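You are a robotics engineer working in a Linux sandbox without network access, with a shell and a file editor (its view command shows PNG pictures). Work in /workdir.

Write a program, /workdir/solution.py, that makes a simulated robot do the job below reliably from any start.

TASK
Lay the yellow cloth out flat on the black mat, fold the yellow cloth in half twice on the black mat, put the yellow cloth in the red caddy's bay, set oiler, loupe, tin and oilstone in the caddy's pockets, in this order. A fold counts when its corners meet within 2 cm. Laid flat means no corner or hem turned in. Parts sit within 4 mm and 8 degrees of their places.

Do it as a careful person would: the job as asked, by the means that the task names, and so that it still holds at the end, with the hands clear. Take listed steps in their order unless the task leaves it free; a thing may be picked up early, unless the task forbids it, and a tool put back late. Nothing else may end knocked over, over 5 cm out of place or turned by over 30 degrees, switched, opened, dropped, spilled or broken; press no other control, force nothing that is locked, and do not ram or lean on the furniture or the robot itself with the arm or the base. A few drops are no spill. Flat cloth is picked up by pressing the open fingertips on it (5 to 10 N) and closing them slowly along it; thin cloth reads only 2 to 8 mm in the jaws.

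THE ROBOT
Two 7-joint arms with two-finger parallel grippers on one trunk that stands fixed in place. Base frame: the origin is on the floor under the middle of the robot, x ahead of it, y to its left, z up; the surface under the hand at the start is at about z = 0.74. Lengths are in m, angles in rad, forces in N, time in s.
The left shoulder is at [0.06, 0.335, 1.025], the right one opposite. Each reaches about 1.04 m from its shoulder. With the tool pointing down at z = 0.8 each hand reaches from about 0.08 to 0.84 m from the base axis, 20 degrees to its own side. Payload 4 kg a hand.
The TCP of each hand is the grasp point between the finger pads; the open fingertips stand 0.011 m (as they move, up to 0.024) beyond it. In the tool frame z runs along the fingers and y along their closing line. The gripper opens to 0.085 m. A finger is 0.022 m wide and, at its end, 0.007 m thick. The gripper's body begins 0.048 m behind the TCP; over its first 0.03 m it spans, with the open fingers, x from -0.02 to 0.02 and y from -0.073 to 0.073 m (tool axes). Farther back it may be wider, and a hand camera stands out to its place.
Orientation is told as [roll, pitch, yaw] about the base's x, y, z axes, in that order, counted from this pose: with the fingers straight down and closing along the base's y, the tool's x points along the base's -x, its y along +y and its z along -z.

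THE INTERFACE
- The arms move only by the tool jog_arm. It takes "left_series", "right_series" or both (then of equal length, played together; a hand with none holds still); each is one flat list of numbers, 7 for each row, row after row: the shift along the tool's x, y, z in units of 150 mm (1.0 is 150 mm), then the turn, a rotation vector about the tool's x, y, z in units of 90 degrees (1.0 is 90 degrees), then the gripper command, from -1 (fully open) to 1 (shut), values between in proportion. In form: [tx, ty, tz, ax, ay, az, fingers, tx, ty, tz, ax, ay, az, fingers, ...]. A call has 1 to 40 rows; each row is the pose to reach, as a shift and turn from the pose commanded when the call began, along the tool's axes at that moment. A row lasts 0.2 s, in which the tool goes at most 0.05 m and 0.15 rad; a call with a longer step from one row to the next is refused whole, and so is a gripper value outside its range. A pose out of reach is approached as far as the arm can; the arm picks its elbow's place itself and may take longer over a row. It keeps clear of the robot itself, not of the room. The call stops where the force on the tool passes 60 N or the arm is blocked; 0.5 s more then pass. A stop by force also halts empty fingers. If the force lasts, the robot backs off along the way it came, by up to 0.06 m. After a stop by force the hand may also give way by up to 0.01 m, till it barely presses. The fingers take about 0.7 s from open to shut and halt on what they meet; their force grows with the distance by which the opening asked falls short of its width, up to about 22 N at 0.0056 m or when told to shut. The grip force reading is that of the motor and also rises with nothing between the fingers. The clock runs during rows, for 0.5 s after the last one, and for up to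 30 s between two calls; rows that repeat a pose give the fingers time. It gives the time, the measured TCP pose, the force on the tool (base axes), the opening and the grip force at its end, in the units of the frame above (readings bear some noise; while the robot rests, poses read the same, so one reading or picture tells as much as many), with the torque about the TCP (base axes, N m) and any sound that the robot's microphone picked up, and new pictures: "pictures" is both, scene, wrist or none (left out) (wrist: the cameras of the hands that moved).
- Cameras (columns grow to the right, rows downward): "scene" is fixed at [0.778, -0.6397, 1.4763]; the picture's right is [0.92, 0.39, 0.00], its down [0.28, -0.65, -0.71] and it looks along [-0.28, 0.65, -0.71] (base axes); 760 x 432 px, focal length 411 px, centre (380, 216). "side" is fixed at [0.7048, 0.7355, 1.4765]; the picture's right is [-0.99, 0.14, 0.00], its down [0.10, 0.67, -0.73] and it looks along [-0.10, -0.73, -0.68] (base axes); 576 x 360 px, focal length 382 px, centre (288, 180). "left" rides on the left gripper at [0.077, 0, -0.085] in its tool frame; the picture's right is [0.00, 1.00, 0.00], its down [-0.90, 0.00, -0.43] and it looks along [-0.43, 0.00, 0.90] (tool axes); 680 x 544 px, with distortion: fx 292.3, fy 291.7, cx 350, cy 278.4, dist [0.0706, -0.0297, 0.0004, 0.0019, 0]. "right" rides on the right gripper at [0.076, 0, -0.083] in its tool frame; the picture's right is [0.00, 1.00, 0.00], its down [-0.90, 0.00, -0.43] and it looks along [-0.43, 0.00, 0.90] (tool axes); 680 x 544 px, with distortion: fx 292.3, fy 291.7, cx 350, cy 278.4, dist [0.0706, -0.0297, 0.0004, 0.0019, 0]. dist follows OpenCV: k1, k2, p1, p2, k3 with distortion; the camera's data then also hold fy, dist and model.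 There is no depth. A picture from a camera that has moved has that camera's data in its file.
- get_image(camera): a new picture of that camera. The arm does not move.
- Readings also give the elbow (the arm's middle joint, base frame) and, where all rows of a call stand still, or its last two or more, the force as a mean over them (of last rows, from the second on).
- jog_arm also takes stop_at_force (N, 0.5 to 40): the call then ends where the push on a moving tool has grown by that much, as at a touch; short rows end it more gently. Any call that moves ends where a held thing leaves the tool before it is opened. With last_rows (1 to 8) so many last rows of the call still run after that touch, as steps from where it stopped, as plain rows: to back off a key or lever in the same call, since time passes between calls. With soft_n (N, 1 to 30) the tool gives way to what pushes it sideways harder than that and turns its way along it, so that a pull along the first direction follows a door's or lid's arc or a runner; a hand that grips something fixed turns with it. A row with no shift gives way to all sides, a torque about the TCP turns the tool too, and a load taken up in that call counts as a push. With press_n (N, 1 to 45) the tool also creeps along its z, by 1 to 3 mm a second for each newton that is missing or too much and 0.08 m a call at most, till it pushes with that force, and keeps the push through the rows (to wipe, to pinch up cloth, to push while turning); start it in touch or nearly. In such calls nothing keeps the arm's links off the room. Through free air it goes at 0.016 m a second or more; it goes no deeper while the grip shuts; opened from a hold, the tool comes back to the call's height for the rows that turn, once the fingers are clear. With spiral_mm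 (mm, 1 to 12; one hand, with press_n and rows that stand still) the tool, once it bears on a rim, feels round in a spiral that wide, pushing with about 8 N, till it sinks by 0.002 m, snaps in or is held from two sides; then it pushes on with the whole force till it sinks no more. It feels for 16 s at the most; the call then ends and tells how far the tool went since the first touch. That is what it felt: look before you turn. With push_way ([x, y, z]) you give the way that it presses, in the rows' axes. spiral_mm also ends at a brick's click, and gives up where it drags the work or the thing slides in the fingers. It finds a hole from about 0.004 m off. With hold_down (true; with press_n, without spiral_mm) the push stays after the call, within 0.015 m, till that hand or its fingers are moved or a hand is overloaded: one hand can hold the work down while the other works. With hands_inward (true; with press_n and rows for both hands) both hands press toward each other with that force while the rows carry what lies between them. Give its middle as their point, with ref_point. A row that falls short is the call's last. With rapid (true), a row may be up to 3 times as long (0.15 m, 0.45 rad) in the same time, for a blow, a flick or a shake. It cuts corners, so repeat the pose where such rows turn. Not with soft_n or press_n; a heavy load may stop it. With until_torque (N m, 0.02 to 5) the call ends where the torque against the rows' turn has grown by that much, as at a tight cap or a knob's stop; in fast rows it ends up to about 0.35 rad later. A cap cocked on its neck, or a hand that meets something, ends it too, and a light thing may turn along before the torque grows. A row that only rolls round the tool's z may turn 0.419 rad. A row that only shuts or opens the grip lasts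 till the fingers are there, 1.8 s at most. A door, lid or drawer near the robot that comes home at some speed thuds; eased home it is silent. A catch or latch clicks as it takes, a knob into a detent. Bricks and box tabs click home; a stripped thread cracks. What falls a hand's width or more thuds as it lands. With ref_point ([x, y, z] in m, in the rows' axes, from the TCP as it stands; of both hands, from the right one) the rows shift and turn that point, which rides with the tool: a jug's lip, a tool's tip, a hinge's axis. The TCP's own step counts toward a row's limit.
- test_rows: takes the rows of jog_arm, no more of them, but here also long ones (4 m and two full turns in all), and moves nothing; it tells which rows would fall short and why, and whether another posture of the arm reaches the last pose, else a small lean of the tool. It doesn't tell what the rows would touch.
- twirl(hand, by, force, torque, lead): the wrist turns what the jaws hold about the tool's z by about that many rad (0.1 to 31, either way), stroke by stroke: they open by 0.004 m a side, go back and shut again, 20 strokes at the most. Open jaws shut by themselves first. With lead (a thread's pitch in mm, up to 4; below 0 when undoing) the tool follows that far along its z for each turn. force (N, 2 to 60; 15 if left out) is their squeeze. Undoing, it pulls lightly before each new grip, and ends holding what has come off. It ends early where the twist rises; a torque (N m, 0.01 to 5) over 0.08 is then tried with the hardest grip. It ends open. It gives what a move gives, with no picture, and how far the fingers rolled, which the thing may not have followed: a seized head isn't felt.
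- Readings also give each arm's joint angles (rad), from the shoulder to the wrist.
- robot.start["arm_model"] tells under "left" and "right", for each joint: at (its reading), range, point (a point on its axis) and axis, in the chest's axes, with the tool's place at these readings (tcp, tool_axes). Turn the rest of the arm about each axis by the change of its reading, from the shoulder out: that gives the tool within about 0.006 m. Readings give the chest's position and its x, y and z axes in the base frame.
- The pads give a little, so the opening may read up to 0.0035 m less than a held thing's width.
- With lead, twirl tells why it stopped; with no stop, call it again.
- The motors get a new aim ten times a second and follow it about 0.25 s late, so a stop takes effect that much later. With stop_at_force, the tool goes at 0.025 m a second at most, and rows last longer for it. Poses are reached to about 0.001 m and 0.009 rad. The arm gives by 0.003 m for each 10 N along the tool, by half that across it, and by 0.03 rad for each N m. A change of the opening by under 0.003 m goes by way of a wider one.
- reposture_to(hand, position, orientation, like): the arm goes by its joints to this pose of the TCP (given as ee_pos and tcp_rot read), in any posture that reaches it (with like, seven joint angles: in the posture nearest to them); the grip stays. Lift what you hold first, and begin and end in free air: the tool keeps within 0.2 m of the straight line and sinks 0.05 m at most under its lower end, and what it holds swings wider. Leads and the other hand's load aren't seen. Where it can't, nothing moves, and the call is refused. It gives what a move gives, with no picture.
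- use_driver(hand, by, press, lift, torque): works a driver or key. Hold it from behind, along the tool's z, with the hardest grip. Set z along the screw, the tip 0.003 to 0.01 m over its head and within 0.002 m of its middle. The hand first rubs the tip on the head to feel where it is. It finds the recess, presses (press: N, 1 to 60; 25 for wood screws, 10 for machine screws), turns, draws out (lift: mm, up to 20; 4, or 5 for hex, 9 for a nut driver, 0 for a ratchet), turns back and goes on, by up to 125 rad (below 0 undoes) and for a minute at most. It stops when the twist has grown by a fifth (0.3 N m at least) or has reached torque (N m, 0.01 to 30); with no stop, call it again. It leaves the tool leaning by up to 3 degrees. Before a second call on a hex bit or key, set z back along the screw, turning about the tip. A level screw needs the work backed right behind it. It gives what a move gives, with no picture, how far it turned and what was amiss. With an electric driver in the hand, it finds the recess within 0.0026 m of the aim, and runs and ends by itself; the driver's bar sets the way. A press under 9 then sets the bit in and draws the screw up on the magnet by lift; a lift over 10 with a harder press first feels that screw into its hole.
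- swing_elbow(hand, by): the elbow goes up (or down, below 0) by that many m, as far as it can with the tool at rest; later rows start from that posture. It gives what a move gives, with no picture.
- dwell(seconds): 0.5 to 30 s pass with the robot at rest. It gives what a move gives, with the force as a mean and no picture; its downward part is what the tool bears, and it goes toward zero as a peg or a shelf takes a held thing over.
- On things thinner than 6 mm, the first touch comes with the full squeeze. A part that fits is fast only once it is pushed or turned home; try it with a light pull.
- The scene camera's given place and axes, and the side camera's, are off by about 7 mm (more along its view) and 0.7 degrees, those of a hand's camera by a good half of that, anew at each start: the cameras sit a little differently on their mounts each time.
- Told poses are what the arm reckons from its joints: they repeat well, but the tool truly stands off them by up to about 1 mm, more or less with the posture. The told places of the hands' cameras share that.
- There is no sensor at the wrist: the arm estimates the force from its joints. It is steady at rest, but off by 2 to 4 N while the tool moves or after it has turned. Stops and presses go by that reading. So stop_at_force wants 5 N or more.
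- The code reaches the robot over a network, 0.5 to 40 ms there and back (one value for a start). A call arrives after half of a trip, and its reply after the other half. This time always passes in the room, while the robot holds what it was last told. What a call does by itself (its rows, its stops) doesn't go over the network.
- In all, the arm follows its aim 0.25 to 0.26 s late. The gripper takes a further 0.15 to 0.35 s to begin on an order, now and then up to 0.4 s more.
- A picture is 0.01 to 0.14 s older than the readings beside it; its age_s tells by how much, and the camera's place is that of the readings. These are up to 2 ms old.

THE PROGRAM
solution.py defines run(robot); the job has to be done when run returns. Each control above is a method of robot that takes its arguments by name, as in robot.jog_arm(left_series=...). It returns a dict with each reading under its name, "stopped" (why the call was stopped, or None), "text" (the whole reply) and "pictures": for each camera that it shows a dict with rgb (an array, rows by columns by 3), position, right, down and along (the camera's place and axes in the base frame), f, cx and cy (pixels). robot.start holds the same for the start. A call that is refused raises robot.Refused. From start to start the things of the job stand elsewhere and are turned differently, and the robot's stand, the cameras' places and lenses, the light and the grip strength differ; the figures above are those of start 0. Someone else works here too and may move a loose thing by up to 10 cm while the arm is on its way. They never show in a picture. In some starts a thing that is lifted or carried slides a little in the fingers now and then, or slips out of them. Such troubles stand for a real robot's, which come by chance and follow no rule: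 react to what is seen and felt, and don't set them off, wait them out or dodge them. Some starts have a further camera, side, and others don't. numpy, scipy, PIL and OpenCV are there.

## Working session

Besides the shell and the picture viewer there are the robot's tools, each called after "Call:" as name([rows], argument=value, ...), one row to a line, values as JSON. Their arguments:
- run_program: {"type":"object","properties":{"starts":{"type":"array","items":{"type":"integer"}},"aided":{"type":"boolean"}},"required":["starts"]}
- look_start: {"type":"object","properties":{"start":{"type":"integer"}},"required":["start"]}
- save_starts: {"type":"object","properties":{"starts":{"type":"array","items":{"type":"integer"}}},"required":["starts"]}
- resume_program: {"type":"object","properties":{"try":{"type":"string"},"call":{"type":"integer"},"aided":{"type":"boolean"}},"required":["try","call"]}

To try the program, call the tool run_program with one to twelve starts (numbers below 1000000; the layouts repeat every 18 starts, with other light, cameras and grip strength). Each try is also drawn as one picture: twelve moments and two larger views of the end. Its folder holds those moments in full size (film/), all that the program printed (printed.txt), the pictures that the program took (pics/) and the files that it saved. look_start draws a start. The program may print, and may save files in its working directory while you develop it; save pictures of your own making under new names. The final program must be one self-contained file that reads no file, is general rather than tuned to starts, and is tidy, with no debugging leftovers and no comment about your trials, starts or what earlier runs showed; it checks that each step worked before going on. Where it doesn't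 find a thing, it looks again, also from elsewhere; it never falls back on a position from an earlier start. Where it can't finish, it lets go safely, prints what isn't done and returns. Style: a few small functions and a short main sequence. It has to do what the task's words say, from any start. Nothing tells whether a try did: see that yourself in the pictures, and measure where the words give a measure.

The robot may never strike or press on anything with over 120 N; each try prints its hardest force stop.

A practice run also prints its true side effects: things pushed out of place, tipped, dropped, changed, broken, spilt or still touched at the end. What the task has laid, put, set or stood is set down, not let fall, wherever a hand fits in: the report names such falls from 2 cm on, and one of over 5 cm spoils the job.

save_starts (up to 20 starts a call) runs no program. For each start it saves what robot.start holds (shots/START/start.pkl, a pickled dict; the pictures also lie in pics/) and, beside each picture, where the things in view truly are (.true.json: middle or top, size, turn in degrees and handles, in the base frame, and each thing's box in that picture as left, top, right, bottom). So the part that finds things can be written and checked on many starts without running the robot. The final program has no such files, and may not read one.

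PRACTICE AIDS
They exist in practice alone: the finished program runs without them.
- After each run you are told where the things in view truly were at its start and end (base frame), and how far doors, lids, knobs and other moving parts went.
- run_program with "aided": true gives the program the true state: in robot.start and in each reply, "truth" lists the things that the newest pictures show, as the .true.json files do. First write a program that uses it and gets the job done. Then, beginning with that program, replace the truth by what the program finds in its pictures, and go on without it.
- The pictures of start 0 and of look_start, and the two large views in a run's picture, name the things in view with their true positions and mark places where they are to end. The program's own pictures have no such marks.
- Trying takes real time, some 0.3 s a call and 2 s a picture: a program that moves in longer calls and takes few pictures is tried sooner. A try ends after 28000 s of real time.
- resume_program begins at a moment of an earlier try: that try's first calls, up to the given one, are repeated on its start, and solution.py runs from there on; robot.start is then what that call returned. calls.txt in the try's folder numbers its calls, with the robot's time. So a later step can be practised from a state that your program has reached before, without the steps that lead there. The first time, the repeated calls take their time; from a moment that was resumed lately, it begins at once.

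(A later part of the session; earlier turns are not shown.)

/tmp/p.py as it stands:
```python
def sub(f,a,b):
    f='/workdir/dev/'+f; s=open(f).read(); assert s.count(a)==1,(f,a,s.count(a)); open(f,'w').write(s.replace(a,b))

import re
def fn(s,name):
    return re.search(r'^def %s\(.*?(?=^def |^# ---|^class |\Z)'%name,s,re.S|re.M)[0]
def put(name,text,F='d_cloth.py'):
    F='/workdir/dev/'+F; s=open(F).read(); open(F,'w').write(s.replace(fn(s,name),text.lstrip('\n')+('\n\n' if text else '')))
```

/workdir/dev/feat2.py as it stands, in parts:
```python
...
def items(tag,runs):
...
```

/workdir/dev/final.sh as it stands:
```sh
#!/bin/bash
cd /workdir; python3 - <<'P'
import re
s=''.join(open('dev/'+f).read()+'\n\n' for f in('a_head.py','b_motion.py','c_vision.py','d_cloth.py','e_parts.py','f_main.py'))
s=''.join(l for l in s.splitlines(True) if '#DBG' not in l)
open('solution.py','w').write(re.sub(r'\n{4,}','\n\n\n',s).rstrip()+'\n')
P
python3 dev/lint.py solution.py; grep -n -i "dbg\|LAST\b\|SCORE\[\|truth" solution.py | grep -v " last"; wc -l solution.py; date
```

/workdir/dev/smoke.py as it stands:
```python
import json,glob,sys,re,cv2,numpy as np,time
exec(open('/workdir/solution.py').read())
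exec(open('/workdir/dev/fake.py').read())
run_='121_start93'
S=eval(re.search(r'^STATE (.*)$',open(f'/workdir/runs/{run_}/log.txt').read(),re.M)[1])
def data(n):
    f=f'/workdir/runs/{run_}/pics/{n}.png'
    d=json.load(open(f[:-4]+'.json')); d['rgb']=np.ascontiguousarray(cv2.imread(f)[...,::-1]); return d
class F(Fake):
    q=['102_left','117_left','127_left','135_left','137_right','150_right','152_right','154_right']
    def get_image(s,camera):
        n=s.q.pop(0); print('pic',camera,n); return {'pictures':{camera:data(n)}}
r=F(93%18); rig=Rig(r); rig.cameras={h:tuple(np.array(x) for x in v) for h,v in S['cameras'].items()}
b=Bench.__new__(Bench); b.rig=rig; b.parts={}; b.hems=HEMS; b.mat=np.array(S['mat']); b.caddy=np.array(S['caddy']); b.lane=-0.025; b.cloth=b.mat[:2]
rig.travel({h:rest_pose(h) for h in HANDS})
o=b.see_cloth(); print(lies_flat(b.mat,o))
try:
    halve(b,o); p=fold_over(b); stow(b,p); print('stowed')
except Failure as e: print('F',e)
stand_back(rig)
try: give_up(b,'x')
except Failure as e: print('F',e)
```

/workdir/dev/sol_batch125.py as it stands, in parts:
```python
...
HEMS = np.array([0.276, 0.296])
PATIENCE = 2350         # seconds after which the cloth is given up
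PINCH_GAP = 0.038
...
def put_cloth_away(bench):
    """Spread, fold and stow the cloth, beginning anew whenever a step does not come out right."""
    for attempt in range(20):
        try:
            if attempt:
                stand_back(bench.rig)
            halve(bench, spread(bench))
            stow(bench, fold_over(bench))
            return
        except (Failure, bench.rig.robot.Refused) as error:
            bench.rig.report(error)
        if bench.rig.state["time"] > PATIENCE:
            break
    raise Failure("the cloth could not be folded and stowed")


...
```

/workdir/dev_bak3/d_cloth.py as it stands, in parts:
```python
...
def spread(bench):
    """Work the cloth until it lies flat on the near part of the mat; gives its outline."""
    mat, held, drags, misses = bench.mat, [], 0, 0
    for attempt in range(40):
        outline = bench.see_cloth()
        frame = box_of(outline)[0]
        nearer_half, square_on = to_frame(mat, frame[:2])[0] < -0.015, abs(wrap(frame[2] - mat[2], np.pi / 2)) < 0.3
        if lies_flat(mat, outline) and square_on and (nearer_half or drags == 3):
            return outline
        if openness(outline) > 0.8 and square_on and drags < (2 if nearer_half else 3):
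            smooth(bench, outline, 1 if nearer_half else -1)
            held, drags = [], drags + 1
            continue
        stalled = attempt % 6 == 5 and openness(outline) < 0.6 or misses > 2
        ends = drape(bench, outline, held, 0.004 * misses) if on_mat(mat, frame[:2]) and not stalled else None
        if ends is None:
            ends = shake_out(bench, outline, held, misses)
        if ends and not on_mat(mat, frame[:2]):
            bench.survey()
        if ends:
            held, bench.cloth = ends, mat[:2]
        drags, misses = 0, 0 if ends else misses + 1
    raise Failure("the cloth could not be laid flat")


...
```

Call:
run_program(starts=[122,123,124,125,126,127,128,129,130,131,132,133])

```text
start 122: the program ran to its end; ended at 811 s after 369 calls; force stops 0; side effects: none; picture: runs/125_start122/film.png
truly, at the start (base frame, m): yellow cloth middle [0.397, -0.173, 0.759], its own corners [[0.308, -0.206, 0.741], [0.352, -0.119, 0.744], [0.445, -0.121, 0.744], [0.361, -0.208, 0.742]], 23% lying open; black mat top [0.72, 0.095, 0.743], turned -90.0 degrees; red caddy's bay top [0.782, -0.26, 0.744], turned -90.0 degrees; black loupe middle [0.442, -0.276, 0.76], turned 171.0 degrees; small oiler middle [0.568, -0.306, 0.799], turned 81.0 degrees; marking blue tin middle [0.44, -0.363, 0.756], turned -64.0 degrees; orange oilstone middle [0.524, -0.23, 0.752], turned -129.0 degrees; blue lead middle [0.612, -0.525, 0.746]; red caddy middle [0.75, -0.26, 0.755], turned -90.0 degrees
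truly, at the end (base frame, m): yellow cloth middle [0.775, -0.263, 0.749], its own corners [[0.713, -0.19, 0.749], [0.705, -0.196, 0.747], [0.705, -0.196, 0.745], [0.71, -0.201, 0.752]], 26% lying open; black mat top [0.72, 0.095, 0.743], turned -90.0 degrees; red caddy's bay top [0.782, -0.26, 0.744], turned -90.0 degrees; black loupe middle [0.649, -0.211, 0.764], turned -75.0 degrees; small oiler middle [0.65, -0.167, 0.803], turned 77.0 degrees; marking blue tin middle [0.651, -0.261, 0.76], turned -24.0 degrees; orange oilstone middle [0.65, -0.338, 0.756], turned -91.0 degrees; blue lead middle [0.612, -0.525, 0.746]; blue plug middle [0.732, -0.483, 0.751], turned -90.0 degrees; red caddy middle [0.75, -0.26, 0.755], turned -90.0 degrees; blue plug middle [0.732, -0.567, 0.751], turned -90.0 degrees
truly, parts that move: door lever turns from 0 (shut) to 40 (open) degrees: -0 at the start, -0 to -0 on the way, -0 at the end
  177 s: the cloth lies flat
  267 s: the corners that show meet within 8 mm
  299 s: the corners that show meet within 10 mm
  299 s: the cloth is not neatly folded
  527 s: the cloth lies flat
  643 s: the corners that show meet within 13 mm
  674 s: the corners that show meet within 12 mm
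  676 s: the cloth lies in the bay
  702 s: the oiler sits in its pocket
  731 s: the loupe sits in its pocket
  756 s: the tin sits in its pocket
  808 s: the oilstone sits in its pocket

start 123: the program ran to its end; ended at 592 s after 274 calls; force stops 0; side effects: none; picture: runs/125_start123/film.png
truly, at the start (base frame, m): yellow cloth middle [0.35, -0.057, 0.756], its own corners [[0.268, -0.088, 0.741], [0.335, -0.007, 0.741], [0.388, -0.027, 0.777], [0.31, -0.156, 0.742]], 25% lying open; black mat top [0.67, 0.195, 0.743], turned -90.0 degrees; red caddy's bay top [0.732, -0.16, 0.744], turned -90.0 degrees; black loupe middle [0.272, -0.116, 0.76], turned 148.0 degrees; small oiler middle [0.511, -0.274, 0.799], turned -48.0 degrees; marking blue tin middle [0.49, -0.125, 0.756], turned -164.0 degrees; orange oilstone middle [0.419, -0.019, 0.752], turned -60.0 degrees; red caddy middle [0.7, -0.16, 0.755], turned -90.0 degrees; blue lead middle [0.562, -0.425, 0.746]; blue plug middle [0.682, -0.383, 0.751], turned -90.0 degrees; blue plug middle [0.682, -0.467, 0.751], turned -90.0 degrees
truly, at the end (base frame, m): yellow cloth middle [0.73, -0.153, 0.749], its own corners [[0.662, -0.088, 0.751], [0.664, -0.085, 0.751], [0.673, -0.08, 0.754], [0.673, -0.077, 0.748]], 26% lying open; black mat top [0.67, 0.195, 0.743], turned -90.0 degrees; red caddy's bay top [0.732, -0.16, 0.744], turned -90.0 degrees; black loupe middle [0.6, -0.11, 0.764], turned -107.0 degrees; small oiler middle [0.599, -0.066, 0.803], turned -56.0 degrees; marking blue tin middle [0.6, -0.161, 0.76], turned -154.0 degrees; orange oilstone middle [0.6, -0.237, 0.756], turned -90.0 degrees; blue lead middle [0.562, -0.425, 0.746]; blue plug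 middle [0.682, -0.383, 0.751], turned -90.0 degrees; yellow lead middle [0.562, -0.575, 0.746]; blue plug middle [0.682, -0.467, 0.751], turned -90.0 degrees; yellow plug middle [0.682, -0.533, 0.751], turned -90.0 degrees; red caddy middle [0.7, -0.16, 0.755], turned -90.0 degrees; yellow plug middle [0.682, -0.617, 0.751], turned -90.0 degrees
truly, parts that move: door lever turns from 0 (shut) to 40 (open) degrees: -0 at the start, -0 to -0 on the way, -0 at the end
  350 s: the cloth lies flat
  441 s: the corners that show meet within 11 mm
  471 s: the corners that show meet within 15 mm
  473 s: the cloth lies in the bay
  499 s: the oiler sits in its pocket
  530 s: the loupe sits in its pocket
  555 s: the tin sits in its pocket
  589 s: the oilstone sits in its pocket

start 124: the program ran to its end; ended at 788 s after 354 calls; force stops 0; side effects: none; picture: runs/125_start124/film.png
truly, at the start (base frame, m): yellow cloth middle [0.395, -0.125, 0.76], its own corners [[0.307, -0.175, 0.741], [0.362, -0.078, 0.741], [0.443, -0.043, 0.792], [0.338, -0.154, 0.742]], 24% lying open; black mat top [0.72, 0.195, 0.743], turned -90.0 degrees; red caddy's bay top [0.782, -0.16, 0.744], turned -90.0 degrees; black loupe middle [0.515, -0.321, 0.76], turned -103.0 degrees; small oiler middle [0.483, -0.163, 0.799], turned -166.0 degrees; marking blue tin middle [0.451, -0.048, 0.756], turned 23.0 degrees; orange oilstone middle [0.55, -0.078, 0.752], turned -78.0 degrees; blue lead middle [0.612, -0.425, 0.746]; red caddy middle [0.75, -0.16, 0.755], turned -90.0 degrees; blue plug middle [0.732, -0.383, 0.751], turned -90.0 degrees
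truly, at the end (base frame, m): yellow cloth middle [0.773, -0.166, 0.75], its own corners [[0.698, -0.095, 0.749], [0.7, -0.111, 0.753], [0.704, -0.11, 0.758], [0.696, -0.108, 0.748]], 26% lying open; black mat top [0.72, 0.195, 0.743], turned -90.0 degrees; red caddy's bay top [0.782, -0.16, 0.744], turned -90.0 degrees; black loupe middle [0.649, -0.111, 0.764], turned -13.0 degrees; small oiler middle [0.651, -0.066, 0.803], turned 173.0 degrees; marking blue tin middle [0.651, -0.161, 0.76], turned 28.0 degrees; orange oilstone middle [0.649, -0.237, 0.756], turned -90.0 degrees; blue lead middle [0.612, -0.425, 0.746]; yellow lead middle [0.612, -0.575, 0.746]; blue plug middle [0.732, -0.383, 0.751], turned -90.0 degrees; blue plug middle [0.732, -0.467, 0.751], turned -90.0 degrees; yellow plug middle [0.732, -0.533, 0.751], turned -90.0 degrees
truly, parts that move: door lever turns from 0 (shut) to 40 (open) degrees: -0 at the start, -0 to -0 on the way, -0 at the end
  500 s: the cloth lies flat
  608 s: the corners that show meet within 11 mm
  653 s: the corners that show meet within 13 mm
  655 s: the cloth lies in the bay
  683 s: the oiler sits in its pocket
  710 s: the loupe sits in its pocket
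  754 s: the tin sits in its pocket
  786 s: the oilstone sits in its pocket

start 125: the program ran to its end; ended at 630 s after 287 calls; force stops 0; side effects: none; picture: runs/125_start125/film.png
truly, at the start (base frame, m): yellow cloth middle [0.42, -0.213, 0.761], its own corners [[0.353, -0.276, 0.741], [0.368, -0.197, 0.741], [0.455, -0.15, 0.767], [0.416, -0.289, 0.787]], 22% lying open; black mat top [0.72, 0.145, 0.743], turned -90.0 degrees; red caddy's bay top [0.782, -0.21, 0.744], turned -90.0 degrees; black loupe middle [0.324, -0.191, 0.76], turned 128.0 degrees; small oiler middle [0.445, -0.358, 0.799], turned 45.0 degrees; marking blue tin middle [0.524, -0.263, 0.756], turned 178.0 degrees; orange oilstone middle [0.484, -0.149, 0.752], turned 42.0 degrees; red caddy middle [0.75, -0.21, 0.755], turned -90.0 degrees; blue lead middle [0.612, -0.475, 0.746]; blue plug middle [0.732, -0.433, 0.751], turned -90.0 degrees
truly, at the end (base frame, m): yellow cloth middle [0.782, -0.206, 0.749], its own corners [[0.728, -0.145, 0.762], [0.714, -0.129, 0.748], [0.716, -0.13, 0.752], [0.729, -0.136, 0.755]], 26% lying open; black mat top [0.72, 0.145, 0.743], turned -90.0 degrees; red caddy's bay top [0.782, -0.21, 0.744], turned -90.0 degrees; black loupe middle [0.649, -0.161, 0.764], turned -102.0 degrees; small oiler middle [0.65, -0.118, 0.803], turned 48.0 degrees; marking blue tin middle [0.65, -0.213, 0.76], turned -155.0 degrees; orange oilstone middle [0.65, -0.287, 0.756], turned 89.0 degrees; blue lead middle [0.612, -0.475, 0.746]; blue plug middle [0.732, -0.433, 0.751], turned -90.0 degrees; yellow lead middle [0.612, -0.625, 0.746]; blue plug middle [0.732, -0.517, 0.751], turned -90.0 degrees; red caddy middle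 [0.75, -0.21, 0.755], turned -90.0 degrees
truly, parts that move: door lever turns from 0 (shut) to 40 (open) degrees: -0 at the start, -0 to -0 on the way, -0 at the end
  389 s: the cloth lies flat
  482 s: the corners that show meet within 5 mm
  511 s: the corners that show meet within 13 mm
  513 s: the cloth lies in the bay
  540 s: the oiler sits in its pocket
  570 s: the loupe sits in its pocket
  595 s: the tin sits in its pocket
  628 s: the oilstone sits in its pocket

start 126: the program ran to its end; ended at 2243 s after 928 calls; force stops 0; side effects: none; picture: runs/125_start126/film.png
truly, at the start (base frame, m): yellow cloth middle [0.372, -0.053, 0.759], its own corners [[0.306, -0.125, 0.741], [0.327, -0.022, 0.741], [0.391, 0.085, 0.741], [0.299, -0.117, 0.743]], 28% lying open; black mat top [0.72, 0.195, 0.743], turned -90.0 degrees; red caddy's bay top [0.782, -0.16, 0.744], turned -90.0 degrees; black loupe middle [0.501, -0.154, 0.76], turned -86.0 degrees; small oiler middle [0.541, -0.287, 0.799], turned -167.0 degrees; marking blue tin middle [0.41, -0.278, 0.756], turned -1.0 degrees; orange oilstone middle [0.432, -0.073, 0.752], turned -144.0 degrees; blue lead middle [0.612, -0.425, 0.746]; red caddy middle [0.75, -0.16, 0.755], turned -90.0 degrees; blue plug middle [0.732, -0.383, 0.751], turned -90.0 degrees; blue plug middle [0.732, -0.467, 0.751], turned -90.0 degrees
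truly, at the end (base frame, m): yellow cloth middle [0.777, -0.166, 0.75], its own corners [[0.702, -0.1, 0.76], [0.714, -0.102, 0.756], [0.71, -0.113, 0.757], [0.702, -0.099, 0.749]], 26% lying open; black mat top [0.72, 0.195, 0.743], turned -90.0 degrees; red caddy's bay top [0.782, -0.16, 0.744], turned -90.0 degrees; black loupe middle [0.649, -0.11, 0.764], turned -18.0 degrees; small oiler middle [0.651, -0.066, 0.803], turned -172.0 degrees; marking blue tin middle [0.65, -0.16, 0.76], turned 25.0 degrees; orange oilstone middle [0.649, -0.238, 0.756], turned -90.0 degrees; blue lead middle [0.612, -0.425, 0.746]; yellow lead middle [0.612, -0.575, 0.746]; blue plug middle [0.732, -0.383, 0.751], turned -90.0 degrees; blue plug middle [0.732, -0.467, 0.751], turned -90.0 degrees; yellow plug middle [0.732, -0.533, 0.751], turned -90.0 degrees
truly, parts that move: door lever turns from 0 (shut) to 40 (open) degrees: -0 at the start, -0 to -0 on the way, -0 at the end
  211 s: the cloth lies flat
  273 s: the corners of the first fold do not meet
  461 s: the cloth lies flat
  527 s: the corners of the first fold do not meet
 1035 s: the cloth lies flat
 1100 s: the corners of the first fold do not meet
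 1777 s: the cloth lies flat
 1818 s: the cloth could not be taken up for the first fold
 1908 s: the cloth lies flat
 1952 s: the cloth could not be taken up for the first fold
 1994 s: the cloth lies flat
 2097 s: the corners that show meet within 18 mm
 2127 s: the corners that show meet within 6 mm
 2129 s: the cloth lies in the bay
 2155 s: the oiler sits in its pocket
 2182 s: the loupe sits in its pocket
 2207 s: the tin sits in its pocket
 2241 s: the oilstone sits in its pocket

start 127: the program ran to its end; ended at 2483 s after 988 calls; force stops 0; side effects: none; picture: runs/125_start127/film.png
truly, at the start (base frame, m): yellow cloth middle [0.387, -0.197, 0.756], its own corners [[0.313, -0.264, 0.741], [0.369, -0.156, 0.741], [0.421, -0.117, 0.762], [0.328, -0.276, 0.744]], 25% lying open; black mat top [0.67, 0.095, 0.743], turned -90.0 degrees; red caddy's bay top [0.732, -0.26, 0.744], turned -90.0 degrees; black loupe middle [0.413, -0.075, 0.76], turned -11.0 degrees; small oiler middle [0.525, -0.432, 0.799], turned 89.0 degrees; marking blue tin middle [0.469, -0.208, 0.756], turned -169.0 degrees; orange oilstone middle [0.483, -0.337, 0.752], turned 46.0 degrees; red caddy middle [0.7, -0.26, 0.755], turned -90.0 degrees; blue lead middle [0.562, -0.525, 0.746]; blue plug middle [0.682, -0.483, 0.751], turned -90.0 degrees
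truly, at the end (base frame, m): yellow cloth middle [0.59, 0.074, 0.748], its own corners [[0.43, -0.049, 0.746], [0.666, -0.05, 0.744], [0.716, 0.199, 0.75], [0.475, 0.198, 0.744]], 81% lying open; black mat top [0.67, 0.095, 0.743], turned -90.0 degrees; red caddy's bay top [0.732, -0.26, 0.744], turned -90.0 degrees; black loupe middle [0.413, -0.075, 0.76], turned -11.0 degrees; small oiler middle [0.525, -0.432, 0.799], turned 89.0 degrees; marking blue tin middle [0.469, -0.208, 0.756], turned -169.0 degrees; orange oilstone middle [0.483, -0.337, 0.752], turned 46.0 degrees; blue lead middle [0.562, -0.525, 0.746]; red caddy middle [0.7, -0.26, 0.755], turned -90.0 degrees; blue plug middle [0.682, -0.483, 0.751], turned -90.0 degrees; blue plug middle [0.682, -0.567, 0.751], turned -90.0 degrees; yellow lead middle [0.562, -0.675, 0.746]
truly, parts that move: door lever turns from 0 (shut) to 40 (open) degrees: -0 at the start, -0 to -0 on the way, -0 at the end
  887 s: the cloth lies flat
  947 s: the corners of the first fold do not meet
 1731 s: the cloth lies flat
 1810 s: the second fold was cut short
 2478 s: the cloth could not be laid flat
 2478 s: stopped, the cloth could not be folded and stowed; not put away: cloth, oiler, loupe, tin, oilstone

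start 128: the program ran to its end; ended at 450 s after 215 calls; force stops 0; side effects: none; picture: runs/125_start128/film.png
truly, at the start (base frame, m): yellow cloth middle [0.334, -0.142, 0.759], its own corners [[0.244, -0.186, 0.741], [0.286, -0.104, 0.741], [0.374, -0.102, 0.798], [0.284, -0.217, 0.747]], 23% lying open; black mat top [0.67, 0.145, 0.743], turned -90.0 degrees; red caddy's bay top [0.732, -0.21, 0.744], turned -90.0 degrees; black loupe middle [0.393, -0.063, 0.76], turned 61.0 degrees; small oiler middle [0.48, -0.301, 0.799], turned 100.0 degrees; marking blue tin middle [0.507, -0.151, 0.756], turned 82.0 degrees; orange oilstone middle [0.417, -0.225, 0.752], turned -25.0 degrees; red caddy middle [0.7, -0.21, 0.755], turned -90.0 degrees; blue lead middle [0.562, -0.475, 0.746]; blue plug middle [0.682, -0.433, 0.751], turned -90.0 degrees
truly, at the end (base frame, m): yellow cloth middle [0.729, -0.212, 0.75], its own corners [[0.664, -0.14, 0.746], [0.67, -0.137, 0.751], [0.671, -0.138, 0.753], [0.663, -0.142, 0.745]], 24% lying open; black mat top [0.67, 0.145, 0.743], turned -90.0 degrees; red caddy's bay top [0.732, -0.21, 0.744], turned -90.0 degrees; black loupe middle [0.6, -0.16, 0.764], turned 113.0 degrees; small oiler middle [0.6, -0.117, 0.803], turned 97.0 degrees; marking blue tin middle [0.6, -0.211, 0.76], turned 70.0 degrees; orange oilstone middle [0.6, -0.288, 0.756], turned 90.0 degrees; blue lead middle [0.562, -0.475, 0.746]; blue plug middle [0.682, -0.433, 0.751], turned -90.0 degrees; blue plug middle [0.682, -0.517, 0.751], turned -90.0 degrees; red caddy middle [0.7, -0.21, 0.755], turned -90.0 degrees; yellow lead middle [0.562, -0.625, 0.746]; yellow plug middle [0.682, -0.583, 0.751],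 turned -90.0 degrees
truly, parts that move: door lever turns from 0 (shut) to 40 (open) degrees: -0 at the start, -0 to -0 on the way, -0 at the end
  170 s: the cloth lies flat
  267 s: the corners that show meet within 2 mm
  315 s: the corners that show meet within 8 mm
  318 s: the cloth lies in the bay
  345 s: the oiler sits in its pocket
  373 s: the loupe sits in its pocket
  400 s: the tin sits in its pocket
  448 s: the oilstone sits in its pocket

start 129: the program ran to its end; ended at 2381 s after 910 calls; force stops 0; side effects: none; picture: runs/125_start129/film.png
truly, at the start (base frame, m): yellow cloth middle [0.337, -0.179, 0.756], its own corners [[0.263, -0.23, 0.741], [0.301, -0.14, 0.741], [0.37, -0.068, 0.761], [0.303, -0.265, 0.741]], 25% lying open; black mat top [0.72, 0.095, 0.743], turned -90.0 degrees; red caddy's bay top [0.782, -0.26, 0.744], turned -90.0 degrees; black loupe middle [0.528, -0.195, 0.76], turned -29.0 degrees; small oiler middle [0.474, -0.399, 0.799], turned 82.0 degrees; marking blue tin middle [0.449, -0.262, 0.756], turned -29.0 degrees; orange oilstone middle [0.459, -0.115, 0.752], turned -27.0 degrees; blue lead middle [0.612, -0.525, 0.746]; red caddy middle [0.75, -0.26, 0.755], turned -90.0 degrees
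truly, at the end (base frame, m): yellow cloth middle [0.666, 0.067, 0.748], its own corners [[0.783, -0.078, 0.761], [0.544, -0.069, 0.746], [0.547, 0.206, 0.761], [0.785, 0.185, 0.761]], 86% lying open; black mat top [0.72, 0.095, 0.743], turned -90.0 degrees; red caddy's bay top [0.782, -0.26, 0.744], turned -90.0 degrees; black loupe middle [0.528, -0.195, 0.76], turned -29.0 degrees; small oiler middle [0.474, -0.399, 0.799], turned 82.0 degrees; marking blue tin middle [0.449, -0.262, 0.756], turned -29.0 degrees; orange oilstone middle [0.459, -0.115, 0.752], turned -27.0 degrees; blue lead middle [0.612, -0.525, 0.746]; red caddy middle [0.75, -0.26, 0.755], turned -90.0 degrees; blue plug middle [0.732, -0.483, 0.751], turned -90.0 degrees
truly, parts that move: door lever turns from 0 (shut) to 40 (open) degrees: -0 at the start, -0 to -0 on the way, -0 at the end
  643 s: the cloth lies flat
  746 s: the corners that show meet within 30 mm
  746 s: the cloth is not neatly folded
  890 s: the cloth lies flat
  989 s: the upper corners lie 19 mm beside the lower ones
 1217 s: the cloth lies flat
 1278 s: the corners of the first fold do not meet
 1417 s: the cloth lies flat
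 1481 s: the corners of the first fold do not meet
 1618 s: the cloth lies flat
 1686 s: the corners of the first fold do not meet
 2378 s: the cloth could not be laid flat
 2378 s: stopped, the cloth could not be folded and stowed; not put away: cloth, oiler, loupe, tin, oilstone

start 130: the program ran to its end; ended at 532 s after 235 calls; force stops 0; side effects: none; picture: runs/125_start130/film.png
truly, at the start (base frame, m): yellow cloth middle [0.44, -0.102, 0.763], its own corners [[0.375, -0.172, 0.746], [0.403, -0.075, 0.741], [0.476, -0.055, 0.747], [0.424, -0.202, 0.749]], 20% lying open; black mat top [0.72, 0.195, 0.743], turned -90.0 degrees; red caddy's bay top [0.782, -0.16, 0.744], turned -90.0 degrees; black loupe middle [0.497, -0.034, 0.76], turned -74.0 degrees; small oiler middle [0.387, -0.301, 0.799], turned -36.0 degrees; marking blue tin middle [0.549, -0.114, 0.756], turned 63.0 degrees; orange oilstone middle [0.384, -0.004, 0.752], turned -59.0 degrees; red caddy middle [0.75, -0.16, 0.755], turned -90.0 degrees
truly, at the end (base frame, m): yellow cloth middle [0.781, -0.153, 0.748], its own corners [[0.715, -0.084, 0.747], [0.715, -0.083, 0.745], [0.727, -0.084, 0.76], [0.724, -0.075, 0.753]], 26% lying open; black mat top [0.72, 0.195, 0.743], turned -90.0 degrees; red caddy's bay top [0.782, -0.16, 0.744], turned -90.0 degrees; black loupe middle [0.65, -0.11, 0.764], turned -19.0 degrees; small oiler middle [0.649, -0.067, 0.803], turned -42.0 degrees; marking blue tin middle [0.649, -0.161, 0.76], turned 57.0 degrees; orange oilstone middle [0.65, -0.237, 0.756], turned -90.0 degrees; blue lead middle [0.612, -0.425, 0.746]; yellow lead middle [0.612, -0.575, 0.746]; blue plug middle [0.732, -0.383, 0.751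], turned -90.0 degrees; blue plug middle [0.732, -0.467, 0.751], turned -90.0 degrees; yellow plug middle [0.732, -0.533, 0.751], turned -90.0 degrees
truly, parts that move: door lever turns from 0 (shut) to 40 (open) degrees: -0 at the start, -0 to -0 on the way, -0 at the end
  276 s: the cloth lies flat
  371 s: the corners that show meet within 15 mm
  406 s: the corners that show meet within 15 mm
  408 s: the cloth lies in the bay
  444 s: the oiler sits in its pocket
  473 s: the loupe sits in its pocket
  497 s: the tin sits in its pocket
  529 s: the oilstone sits in its pocket

start 131: the program ran to its end; ended at 556 s after 255 calls; force stops 0; side effects: none; picture: runs/125_start131/film.png
truly, at the start (base frame, m): yellow cloth middle [0.45, -0.132, 0.758], its own corners [[0.361, -0.167, 0.741], [0.409, -0.091, 0.741], [0.519, -0.039, 0.743], [0.396, -0.17, 0.742]], 24% lying open; black mat top [0.72, 0.195, 0.743], turned -90.0 degrees; red caddy's bay top [0.782, -0.16, 0.744], turned -90.0 degrees; black loupe middle [0.476, -0.024, 0.76], turned 109.0 degrees; small oiler middle [0.556, -0.087, 0.799], turned 7.0 degrees; marking blue tin middle [0.432, -0.285, 0.756], turned 38.0 degrees; orange oilstone middle [0.699, -0.329, 0.752], turned -23.0 degrees
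truly, at the end (base frame, m): yellow cloth middle [0.78, -0.158, 0.748], its own corners [[0.715, -0.091, 0.755], [0.715, -0.087, 0.745], [0.716, -0.089, 0.747], [0.717, -0.084, 0.754]], 26% lying open; black mat top [0.72, 0.195, 0.743], turned -90.0 degrees; red caddy's bay top [0.782, -0.16, 0.744], turned -90.0 degrees; black loupe middle [0.65, -0.112, 0.764], turned 162.0 degrees; small oiler middle [0.651, -0.067, 0.803], turned -20.0 degrees; marking blue tin middle [0.651, -0.163, 0.76], turned 66.0 degrees; orange oilstone middle [0.65, -0.237, 0.756], turned 89.0 degrees; blue lead middle [0.612, -0.425, 0.746]; yellow lead middle [0.612, -0.575, 0.746]; blue plug middle [0.732, -0.383, 0.751], turned -90.0 degrees; blue plug middle [0.732, -0.467, 0.751], turned -90.0 degrees; yellow plug middle [0.732, -0.533, 0.751], turned -90.0 degrees
truly, parts that move: door lever turns from 0 (shut) to 40 (open) degrees: -0 at the start, -0 to -0 on the way, -0 at the end
  320 s: the cloth lies flat
  405 s: the corners that show meet within 12 mm
  444 s: the corners that show meet within 8 mm
  446 s: the cloth lies in the bay
  472 s: the oiler sits in its pocket
  498 s: the loupe sits in its pocket
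  523 s: the tin sits in its pocket
  554 s: the oilstone sits in its pocket

start 132: the program ran to its end; ended at 1148 s after 477 calls; force stops 0; side effects: none; picture: runs/125_start132/film.png
truly, at the start (base frame, m): yellow cloth middle [0.417, -0.085, 0.758], its own corners [[0.355, -0.151, 0.741], [0.395, -0.045, 0.741], [0.444, -0.044, 0.78], [0.365, -0.158, 0.743]], 23% lying open; black mat top [0.72, 0.245, 0.743], turned -90.0 degrees; red caddy's bay top [0.782, -0.11, 0.744], turned -90.0 degrees; black loupe middle [0.451, 0.103, 0.76], turned -88.0 degrees; small oiler middle [0.48, -0.075, 0.799], turned 11.0 degrees; marking blue tin middle [0.571, -0.212, 0.756], turned -98.0 degrees; orange oilstone middle [0.567, -0.019, 0.752], turned -36.0 degrees; red caddy middle [0.75, -0.11, 0.755], turned -90.0 degrees; blue lead middle [0.612, -0.375, 0.746]
truly, at the end (base frame, m): yellow cloth middle [0.776, -0.112, 0.749], its own corners [[0.716, -0.05, 0.758], [0.716, -0.047, 0.758], [0.701, -0.044, 0.749], [0.701, -0.046, 0.745]], 26% lying open; black mat top [0.72, 0.245, 0.743], turned -90.0 degrees; red caddy's bay top [0.782, -0.11, 0.744], turned -90.0 degrees; black loupe middle [0.649, -0.061, 0.764], turned -46.0 degrees; small oiler middle [0.649, -0.017, 0.803], turned -20.0 degrees; marking blue tin middle [0.651, -0.111, 0.76], turned -77.0 degrees; orange oilstone middle [0.65, -0.188, 0.756], turned 89.0 degrees; blue lead middle [0.612, -0.375, 0.746]; yellow lead middle [0.612, -0.525, 0.746]; blue plug middle [0.732, -0.333, 0.751], turned -90.0 degrees; blue plug middle [0.732, -0.417, 0.751], turned -90.0 degrees; yellow plug middle [0.732, -0.483, 0.751], turned -90.0 degrees; yellow plug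 middle [0.732, -0.567, 0.751], turned -90.0 degrees
truly, parts that move: door lever turns from 0 (shut) to 40 (open) degrees: -0 at the start, -0 to -0 on the way, -0 at the end
  231 s: the cloth lies flat
  289 s: the corners of the first fold do not meet
  534 s: the cloth lies flat
  652 s: the corners that show meet within 33 mm
  652 s: the cloth is not neatly folded
  888 s: the cloth lies flat
  976 s: the corners that show meet within 4 mm
 1006 s: the corners that show meet within 9 mm
 1008 s: the cloth lies in the bay
 1032 s: the oiler sits in its pocket
 1064 s: the loupe sits in its pocket
 1088 s: the tin sits in its pocket
 1146 s: the oilstone sits in its pocket

start 133: the program ran to its end; ended at 527 s after 243 calls; force stops 0; side effects: none; picture: runs/125_start133/film.png
truly, at the start (base frame, m): yellow cloth middle [0.344, -0.173, 0.757], its own corners [[0.271, -0.233, 0.741], [0.3, -0.135, 0.741], [0.358, -0.042, 0.741], [0.314, -0.217, 0.742]], 26% lying open; black mat top [0.67, 0.145, 0.743], turned -90.0 degrees; red caddy's bay top [0.732, -0.21, 0.744], turned -90.0 degrees; black loupe middle [0.477, -0.125, 0.76], turned -107.0 degrees; small oiler middle [0.412, -0.244, 0.799], turned 134.0 degrees; marking blue tin middle [0.389, 0.031, 0.756], turned 131.0 degrees; orange oilstone middle [0.525, -0.311, 0.752], turned 108.0 degrees; red caddy middle [0.7, -0.21, 0.755], turned -90.0 degrees; blue lead middle [0.562, -0.475, 0.746]; blue plug middle [0.682, -0.433, 0.751], turned -90.0 degrees; blue plug middle [0.682, -0.517, 0.751], turned -90.0 degrees
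truly, at the end (base frame, m): yellow cloth middle [0.733, -0.204, 0.749], its own corners [[0.678, -0.138, 0.762], [0.666, -0.129, 0.747], [0.665, -0.13, 0.757], [0.681, -0.134, 0.761]], 27% lying open; black mat top [0.67, 0.145, 0.743], turned -90.0 degrees; red caddy's bay top [0.732, -0.21, 0.744], turned -90.0 degrees; black loupe middle [0.6, -0.16, 0.764], turned -44.0 degrees; small oiler middle [0.599, -0.116, 0.803], turned 120.0 degrees; marking blue tin middle [0.599, -0.211, 0.76], turned 119.0 degrees; orange oilstone middle [0.6, -0.288, 0.756], turned -90.0 degrees; blue lead middle [0.562, -0.475, 0.746]; blue plug middle [0.682, -0.433, 0.751], turned -90.0 degrees; blue plug middle [0.682, -0.517, 0.751], turned -90.0 degrees; red caddy middle [0.7, -0.21, 0.755], turned -90.0 degrees; yellow lead middle [0.562, -0.625, 0.746]; yellow plug middle [0.682, -0.583, 0.751], turned -90.0 degrees
truly, parts that move: door lever turns from 0 (shut) to 40 (open) degrees: -0 at the start, -0 to -0 on the way, -0 at the end
  256 s: the cloth lies flat
  352 s: the corners that show meet within 11 mm
  383 s: the corners that show meet within 12 mm
  385 s: the cloth lies in the bay
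  412 s: the oiler sits in its pocket
  437 s: the loupe sits in its pocket
  468 s: the tin sits in its pocket
  524 s: the oilstone sits in its pocket
```

```bash
cd /workdir; python3 - <<'P'
import numpy as np, itertools
C={122:[[0.713, -0.19, 0.749], [0.705, -0.196, 0.747], [0.705, -0.196, 0.745], [0.71, -0.201, 0.752]],
123:[[0.662, -0.088, 0.751], [0.664, -0.085, 0.751], [0.673, -0.08, 0.754], [0.673, -0.077, 0.748]],
124:[[0.698, -0.095, 0.749], [0.7, -0.111, 0.753], [0.704, -0.11, 0.758], [0.696, -0.108, 0.748]],
125:[[0.728, -0.145, 0.762], [0.714, -0.129, 0.748], [0.716, -0.13, 0.752], [0.729, -0.136, 0.755]],
126:[[0.702, -0.1, 0.76], [0.714, -0.102, 0.756], [0.71, -0.113, 0.757], [0.702, -0.099, 0.749]],
128:[[0.664, -0.14, 0.746], [0.67, -0.137, 0.751], [0.671, -0.138, 0.753], [0.663, -0.142, 0.745]],
130:[[0.715, -0.084, 0.747], [0.715, -0.083, 0.745], [0.727, -0.084, 0.76], [0.724, -0.075, 0.753]],
131:[[0.715, -0.091, 0.755], [0.715, -0.087, 0.745], [0.716, -0.089, 0.747], [0.717, -0.084, 0.754]],
132:[[0.716, -0.05, 0.758], [0.716, -0.047, 0.758], [0.701, -0.044, 0.749], [0.701, -0.046, 0.745]],
133:[[0.678, -0.138, 0.762], [0.666, -0.129, 0.747], [0.665, -0.13, 0.757], [0.681, -0.134, 0.761]]}
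for k,c in C.items():
    c=np.array(c)*1000
    d={p:(np.linalg.norm(c[p[0]]-c[p[1]]),np.linalg.norm((c[p[0]]-c[p[1]])[:2])) for p in itertools.combinations(range(4),2)}
    print(k,'max3d %.1f max2d %.1f'%(max(v[0] for v in d.values()),max(v[1] for v in d.values())),{p:(round(v[0]),round(v[1])) for p,v in d.items()})
P
grep -n "class Packet" -A62 dev/d_cloth.py; grep -n "def square_up" -A32 dev/d_cloth.py
```

```text
122 max3d 11.8 max2d 11.4 {(0, 1): (10, 10), (0, 2): (11, 10), (0, 3): (12, 11), (1, 2): (2, 0), (1, 3): (9, 7), (2, 3): (10, 7)}
123 max3d 15.8 max2d 15.6 {(0, 1): (4, 4), (0, 2): (14, 14), (0, 3): (16, 16), (1, 2): (11, 10), (1, 3): (12, 12), (2, 3): (7, 3)}
124 max3d 18.5 max2d 16.2 {(0, 1): (17, 16), (0, 2): (18, 16), (0, 3): (13, 13), (1, 2): (6, 4), (1, 3): (7, 5), (2, 3): (13, 8)}
125 max3d 25.5 max2d 21.3 {(0, 1): (25, 21), (0, 2): (22, 19), (0, 3): (11, 9), (1, 2): (5, 2), (1, 3): (18, 17), (2, 3): (15, 14)}
126 max3d 18.0 max2d 16.1 {(0, 1): (13, 12), (0, 2): (16, 15), (0, 3): (11, 1), (1, 2): (12, 12), (1, 3): (14, 12), (2, 3): (18, 16)}
128 max3d 12.0 max2d 8.9 {(0, 1): (8, 7), (0, 2): (10, 7), (0, 3): (2, 2), (1, 2): (2, 1), (1, 3): (10, 9), (2, 3): (12, 9)}
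130 max3d 19.2 max2d 12.7 {(0, 1): (2, 1), (0, 2): (18, 12), (0, 3): (14, 13), (1, 2): (19, 12), (1, 3): (14, 12), (2, 3): (12, 9)}
131 max3d 10.8 max2d 7.3 {(0, 1): (11, 4), (0, 2): (8, 2), (0, 3): (7, 7), (1, 2): (3, 2), (1, 3): (10, 4), (2, 3): (9, 5)}
132 max3d 20.2 max2d 16.2 {(0, 1): (3, 3), (0, 2): (18, 16), (0, 3): (20, 16), (1, 2): (18, 15), (1, 3): (20, 15), (2, 3): (4, 2)}
133 max3d 21.2 max2d 16.5 {(0, 1): (21, 15), (0, 2): (16, 15), (0, 3): (5, 5), (1, 2): (10, 1), (1, 3): (21, 16), (2, 3): (17, 16)}
681:class Packet:
682-    """The twice-folded cloth as seen from close by, its last crease lying near `crease`.
683-
684-    Its `corners` begin with the open one, followed by the crease's ends. At the open one, the top layer
685-    ends at `top`, and the two outermost layers at `steps`.
686-    """
687-
688-    def __init__(self, bench, crease):
689-        view = look(bench.rig, nearest_hand(bench.cloth), bench.cloth, 0.27)
690-        self.outline = outline = spot_cloth(view)
691-        if outline is None:
692-            raise Failure("the folded cloth is not where it was laid")
693-        dbg_cloth("close", bench)  #DBG
694-        turns = [np.roll(box_corners(outline)[::side_of(bench.mat)], k, 0) for k in range(4)]
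695-        self.corners = corners = min(turns, key=lambda turn: np.linalg.norm(turn[1:3].mean(0) - crease))
696-        self.axes = axes = np.array([unit(corners[k] - corners[0]) for k in (1, 3)])
697-        self.steps = outline[np.argmin(outline @ axes.T @ [[3, 1], [1, 3]], axis=0)]
698-        self.top = corners[0] + [inner_edge(view, corners[0], *axes[::-1]), inner_edge(view, corners[0], *axes)] @ axes
699-        if depth_in(outline, self.top) < 0:
700-            self.top = outline[np.linalg.norm(outline - self.top, axis=1).argmin()]
701-        self.apart = max(np.linalg.norm(a - b) for a, b in itertools.combinations([self.top, *self.steps], 2))
702-        self.lag = self.steps.mean(0) + 0.002 * axes.sum(0) - self.top
703-        self.crease, bench.cloth = corners[1:3].mean(0), corners.mean(0)
704-        # Drawn into the bay the cloth lies tighter, and is wider only if its upper half has slid aside.
705-        spare, most = np.ptp(outline @ axes.T, axis=0) - bench.hems / 2, (0.017, 0.015 if on_caddy(bench.caddy, bench.cloth) else 0.018)
706-        self.neat = self.apart < 0.0205 and np.all((-0.007 < spare) & (spare < most)) and is_plain(view, corners[0], axes)
707-        dbg("PACKET?", round(openness(outline), 3), (np.ptp(outline @ axes.T, axis=0) - bench.hems / 2).round(3), ((np.vstack([self.steps, self.top]) - corners[0]) @ axes.T * 1000).round().tolist(), "apart", self.apart.round(3))  #DBG
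708-
709-
710-def nudge(bench, packet, height):
711-    """Slide the top layer's corner onto the others with the shut fingertips, which stay this high over the ground."""
712-    hand, spot = nearest_hand(packet.top), packet.top + 0.018 * packet.axes.sum(0)
713-    z = height + (FLOOR_Z if on_caddy(bench.caddy, spot) else MAT_Z)
714-    stroke = [{hand: on_tips(hand, xy, z, outward(hand, spot), 0.0)} for xy in (spot, spot + packet.lag)]
715-    dbg("NUDGE", (-packet.axes @ packet.lag * 1000).round())  #DBG
716-    if feasible(stroke, bench.obstacles()):
717-        if touch_down(bench.rig, stroke[0]):
718-            carry(bench.rig, stroke[:1] + stroke, speed=0.015, hold=2)
719-        rise(bench.rig, [hand], 0.02, 0.12)
720-
721-
722-def square_up(bench, packet):
723-    """Nudge the corners of the folded cloth together and check them; gives the packet as it then lies."""
724-    for height in (0.003, 0.0024):
725-        if 0.013 < packet.apart < 0.03 and np.linalg.norm(packet.lag) > 0.006:
726-            nudge(bench, packet, height)
727-            packet = Packet(bench, packet.crease)
728-    bench.rig.report(f"the corners that show meet within {1000 * packet.apart:.0f} mm")
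729-    if not packet.neat:
730-        raise Failure("the cloth is not neatly folded")
731-    return packet
732-
733-
734-# ---------------------------------------------------------------- stowing
735-
736-def in_bay(caddy, outline):
737-    return np.all(np.abs(to_frame(caddy, outline) - BAY) < BAY_SIDES / 2)
738-
739-
740-def tow_route(caddy, start, inward):
741-    """Places, heights and directions that draw the folded cloth along an arc, over the rim and squarely into the bay."""
742-    first, last = start + TOW_ARM * direction(inward), from_frame(caddy, BAY - [0.008, 0.006])
743-    route = [(first, turn) for turn in np.arange(inward, caddy[2] + np.pi / 4, 0.3)]
722:def square_up(bench, packet):
723-    """Nudge the corners of the folded cloth together and check them; gives the packet as it then lies."""
724-    for height in (0.003, 0.0024):
725-        if 0.013 < packet.apart < 0.03 and np.linalg.norm(packet.lag) > 0.006:
726-            nudge(bench, packet, height)
727-            packet = Packet(bench, packet.crease)
728-    bench.rig.report(f"the corners that show meet within {1000 * packet.apart:.0f} mm")
729-    if not packet.neat:
730-        raise Failure("the cloth is not neatly folded")
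731-    return packet
732-
733-
734-# ---------------------------------------------------------------- stowing
735-
736-def in_bay(caddy, outline):
737-    return np.all(np.abs(to_frame(caddy, outline) - BAY) < BAY_SIDES / 2)
738-
739-
740-def tow_route(caddy, start, inward):
741-    """Places, heights and directions that draw the folded cloth along an arc, over the rim and squarely into the bay."""
742-    first, last = start + TOW_ARM * direction(inward), from_frame(caddy, BAY - [0.008, 0.006])
743-    route = [(first, turn) for turn in np.arange(inward, caddy[2] + np.pi / 4, 0.3)]
744-    bend = min(caddy[2] + TOW_END - inward, TOW_END - np.pi / 4)
745-    for part in np.linspace(0.1, 1, 10):
746-        middle = first + part * (last - first) - bend / 2 * part * (1 - part) * leftward(last - first)
747-        route.append((middle, caddy[2] + TOW_END - (1 - part) * bend))
748-    route = [(middle - TOW_ARM * direction(turn), turn) for middle, turn in route]
749-    return [(xy, min(np.interp(to_frame(caddy, xy)[1], [0.12, 0.3], [0.07, 0.025]), 0.005 + 0.55 * np.linalg.norm(xy - route[-1][0])), turn)
750-            for xy, turn in route]
751-
752-
753-def tow(bench, packet, bite):
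754-    """Pinch the corner where both creases meet and draw the cloth into the bay; gives where its last crease then lies."""
```

View /workdir/runs/125_start125/film.png

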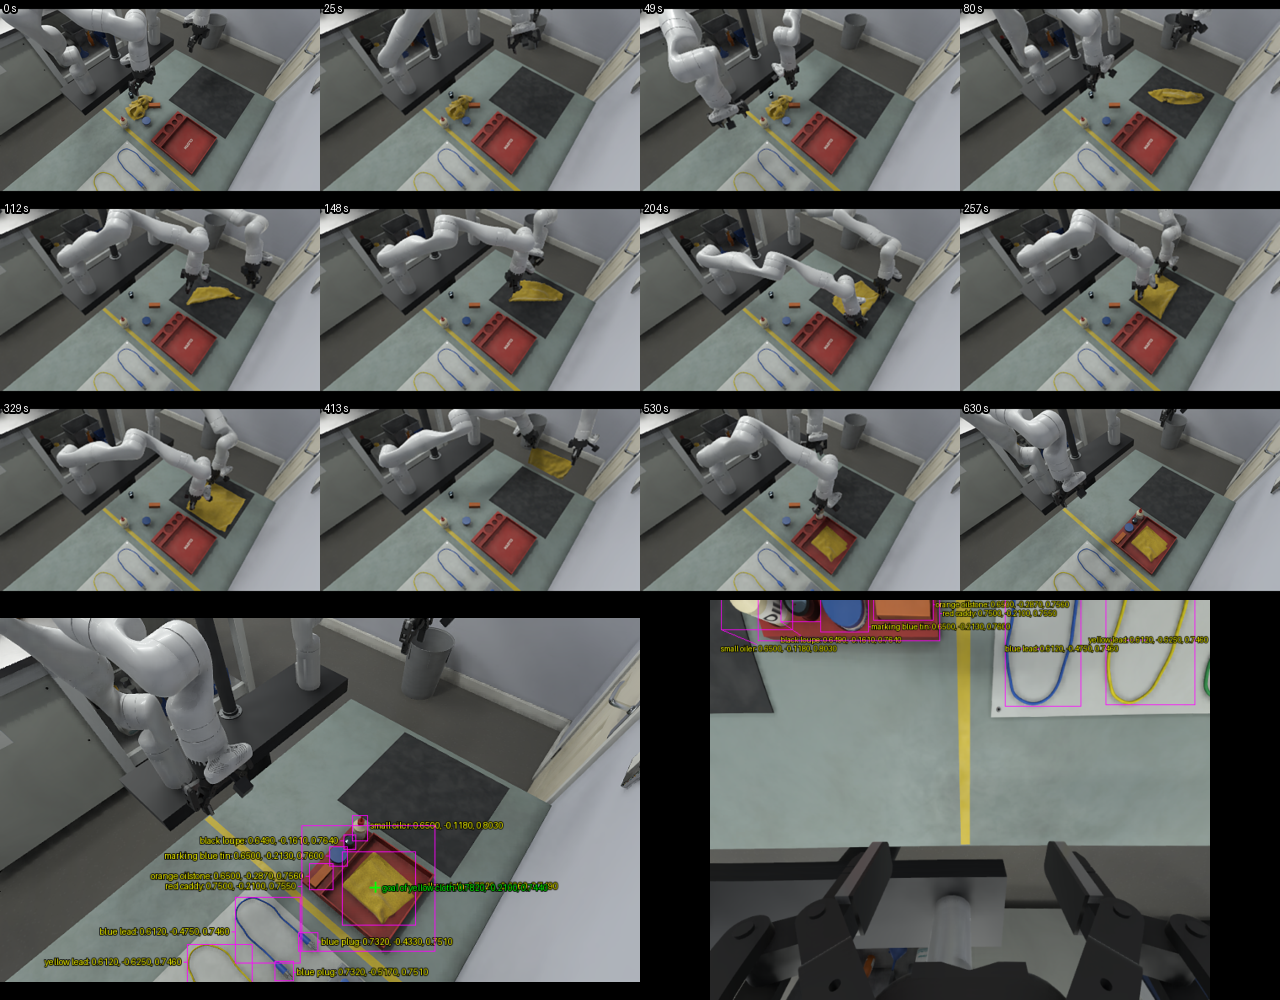

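```bash
cd /workdir; python3 - <<'P'
exec(open('/tmp/p.py').read())
sub('a_head.py','PATIENCE = 2350 ','PATIENCE = 8000 ')
sub('d_cloth.py','for attempt in range(20):','for attempt in range(40):')
P
dev/final.sh; diff dev/sol_batch125.py solution.py; python3 -m py_compile solution.py && echo compiled; timeout 60 python3 dev/smoke.py 2>&1 | tail -4; echo ---; grep -n "^import\|^from\|open(\|imwrite\|imread\|pickle\|np.load\|np.save" solution.py | grep -v "nearly_open"; echo ---; grep -n "#" solution.py | cut -c1-170
```

```text
unused: []
249:                rows[hand] += list(np.linspace(last[hand], goal, int(count) + 2)[1:])
1227:        middle = first + part * (last - first) - bend / 2 * part * (1 - part) * leftward(last - first)
1603 solution.py
29c29
< PATIENCE = 2350         # seconds after which the cloth is given up
---
> PATIENCE = 8000         # seconds after which the cloth is given up
1278c1278
<     for attempt in range(20):
---
>     for attempt in range(40):
compiled
  105 s: the corners that show meet within 12 mm
pic right 152_right
stowed
F x
---
2:import itertools
3:from collections import namedtuple
4:from functools import partial
6:import cv2
7:import numpy as np
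8:from scipy import ndimage
9:from scipy.optimize import least_squares, minimize
10:from scipy.spatial.transform import Rotation
---
15:ARM_REACH = 0.716       # shoulder to wrist, elbow still a little bent
16:ARM_FOLDED = 0.27       # the same, elbow nearly fully bent
17:HAND_LENGTH = 0.31      # wrist to TCP
19:EMPTY = 0.0006          # shut fingers that read less hold nothing
20:TWO_CORNERS = 0.0023    # and those that read less than this hold only one of two corners
21:FINGER_ROW = 305        # below this row a hand's picture shows its own fingers
22:MAX_LEAN = 0.72         # more would bring the hand's body down on the table
23:MAX_TWIST = 2.7         # how far the wrist is turned from the middle of its range
27:OFF_TABLE = 0.245       # this far to the left of the mat's middle, cloth hangs down beside the table
29:PATIENCE = 8000         # seconds after which the cloth is given up
31:CREASE_GAP = 0.029      # a narrow pinch leaves the cloth only one place to buckle
32:TOW_ARM = 0.088         # from the corner that the folded cloth is drawn by to its middle
33:TOW_END = 2.42          # the direction of that in the bay
36:FLOOR_Z, STRIP_Z = 0.744, 0.76      # the caddy's floor, and the top of its strip of pockets
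37:BAY = np.array([0.032, 0.0])        # the bay's middle in the caddy's frame
40:# Colours are ranges of hue, saturation and brightness, in pictures scaled so that the mat is MAT_GREY.
50:# A part has `sides` (one figure if round) at the height `level`, where the fingers take it `bite` deep. Its pocket
51:# has the sides `hole` and lies at `pocket`; the hand fits in there at `heading` and `lean` (caddy's frame).
64:# ---------------------------------------------------------------- geometry
102:# ---------------------------------------------------------------- motion
103:# A pose is [x, y, z, heading, lean x, lean y, gap]. The heading is the side on which the
104:# hand's camera stands; the lean is how far, and which way, the fingers point off the vertical.
267:            # Cloth that slides off an open finger also ends a call; the move then goes on.
311:# ---------------------------------------------------------------- pictures
415:# ---------------------------------------------------------------- the mat
506:# ---------------------------------------------------------------- seeing the cloth
621:# ---------------------------------------------------------------- handling the cloth
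623:# The cloth is lifted to `hang` plus `over`, turned by `turn`, and drawn down over `run` along `way` to `end`.
847:# ---------------------------------------------------------------- spreading
856:            # A cloth that dragging has not made flat is laid with its other face up.
1017:# ---------------------------------------------------------------- folding
1100:    # Places are given from the open near corner: along the strip, toward its crease, and up.
1105:    # Once let go, the corners fall on further if the strip is askew, and so looks too long, or if the arm is stretched.
1187:        # Drawn into the bay the cloth lies tighter, and is wider only if its upper half has slid aside.
1215:# ---------------------------------------------------------------- stowing
1254:    # In the bay the second layer's corner is hidden under the top one; it keeps about this far to its side.
1292:# ---------------------------------------------------------------- seeing the caddy and the parts
1391:        self.hems = HEMS                            # the flat cloth's sides, along and across its first crease
1393:        self.lane = -0.025 * side_of(self.mat)      # how far to the left of the mat's middle the cloth is spread
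1443:# ---------------------------------------------------------------- placing the parts
1587:# ---------------------------------------------------------------- the job
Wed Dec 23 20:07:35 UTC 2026
```

```bash
cd /workdir; head -3 runs/125_start127/calls.txt | cut -c1-200; for s in 122 123 124 125 126 127 128 129 130 131 132 133; do echo -n "$s: "; grep -c -i "left the\|slip\|stopped\|thud" runs/125_start$s/calls.txt; done; grep -h -i "left the\|slip\|stopped\|thud" runs/125_start*/calls.txt | cut -c1-170 | head -12
```

```text
1 2.8 s jog_arm
2 6.6 s jog_arm
3 9.2 s jog_arm
122: 0
123: 0
124: 0
125: 0
126: 0
127: 0
128: 0
129: 0
130: 0
131: 0
132: 0
133: 0
```

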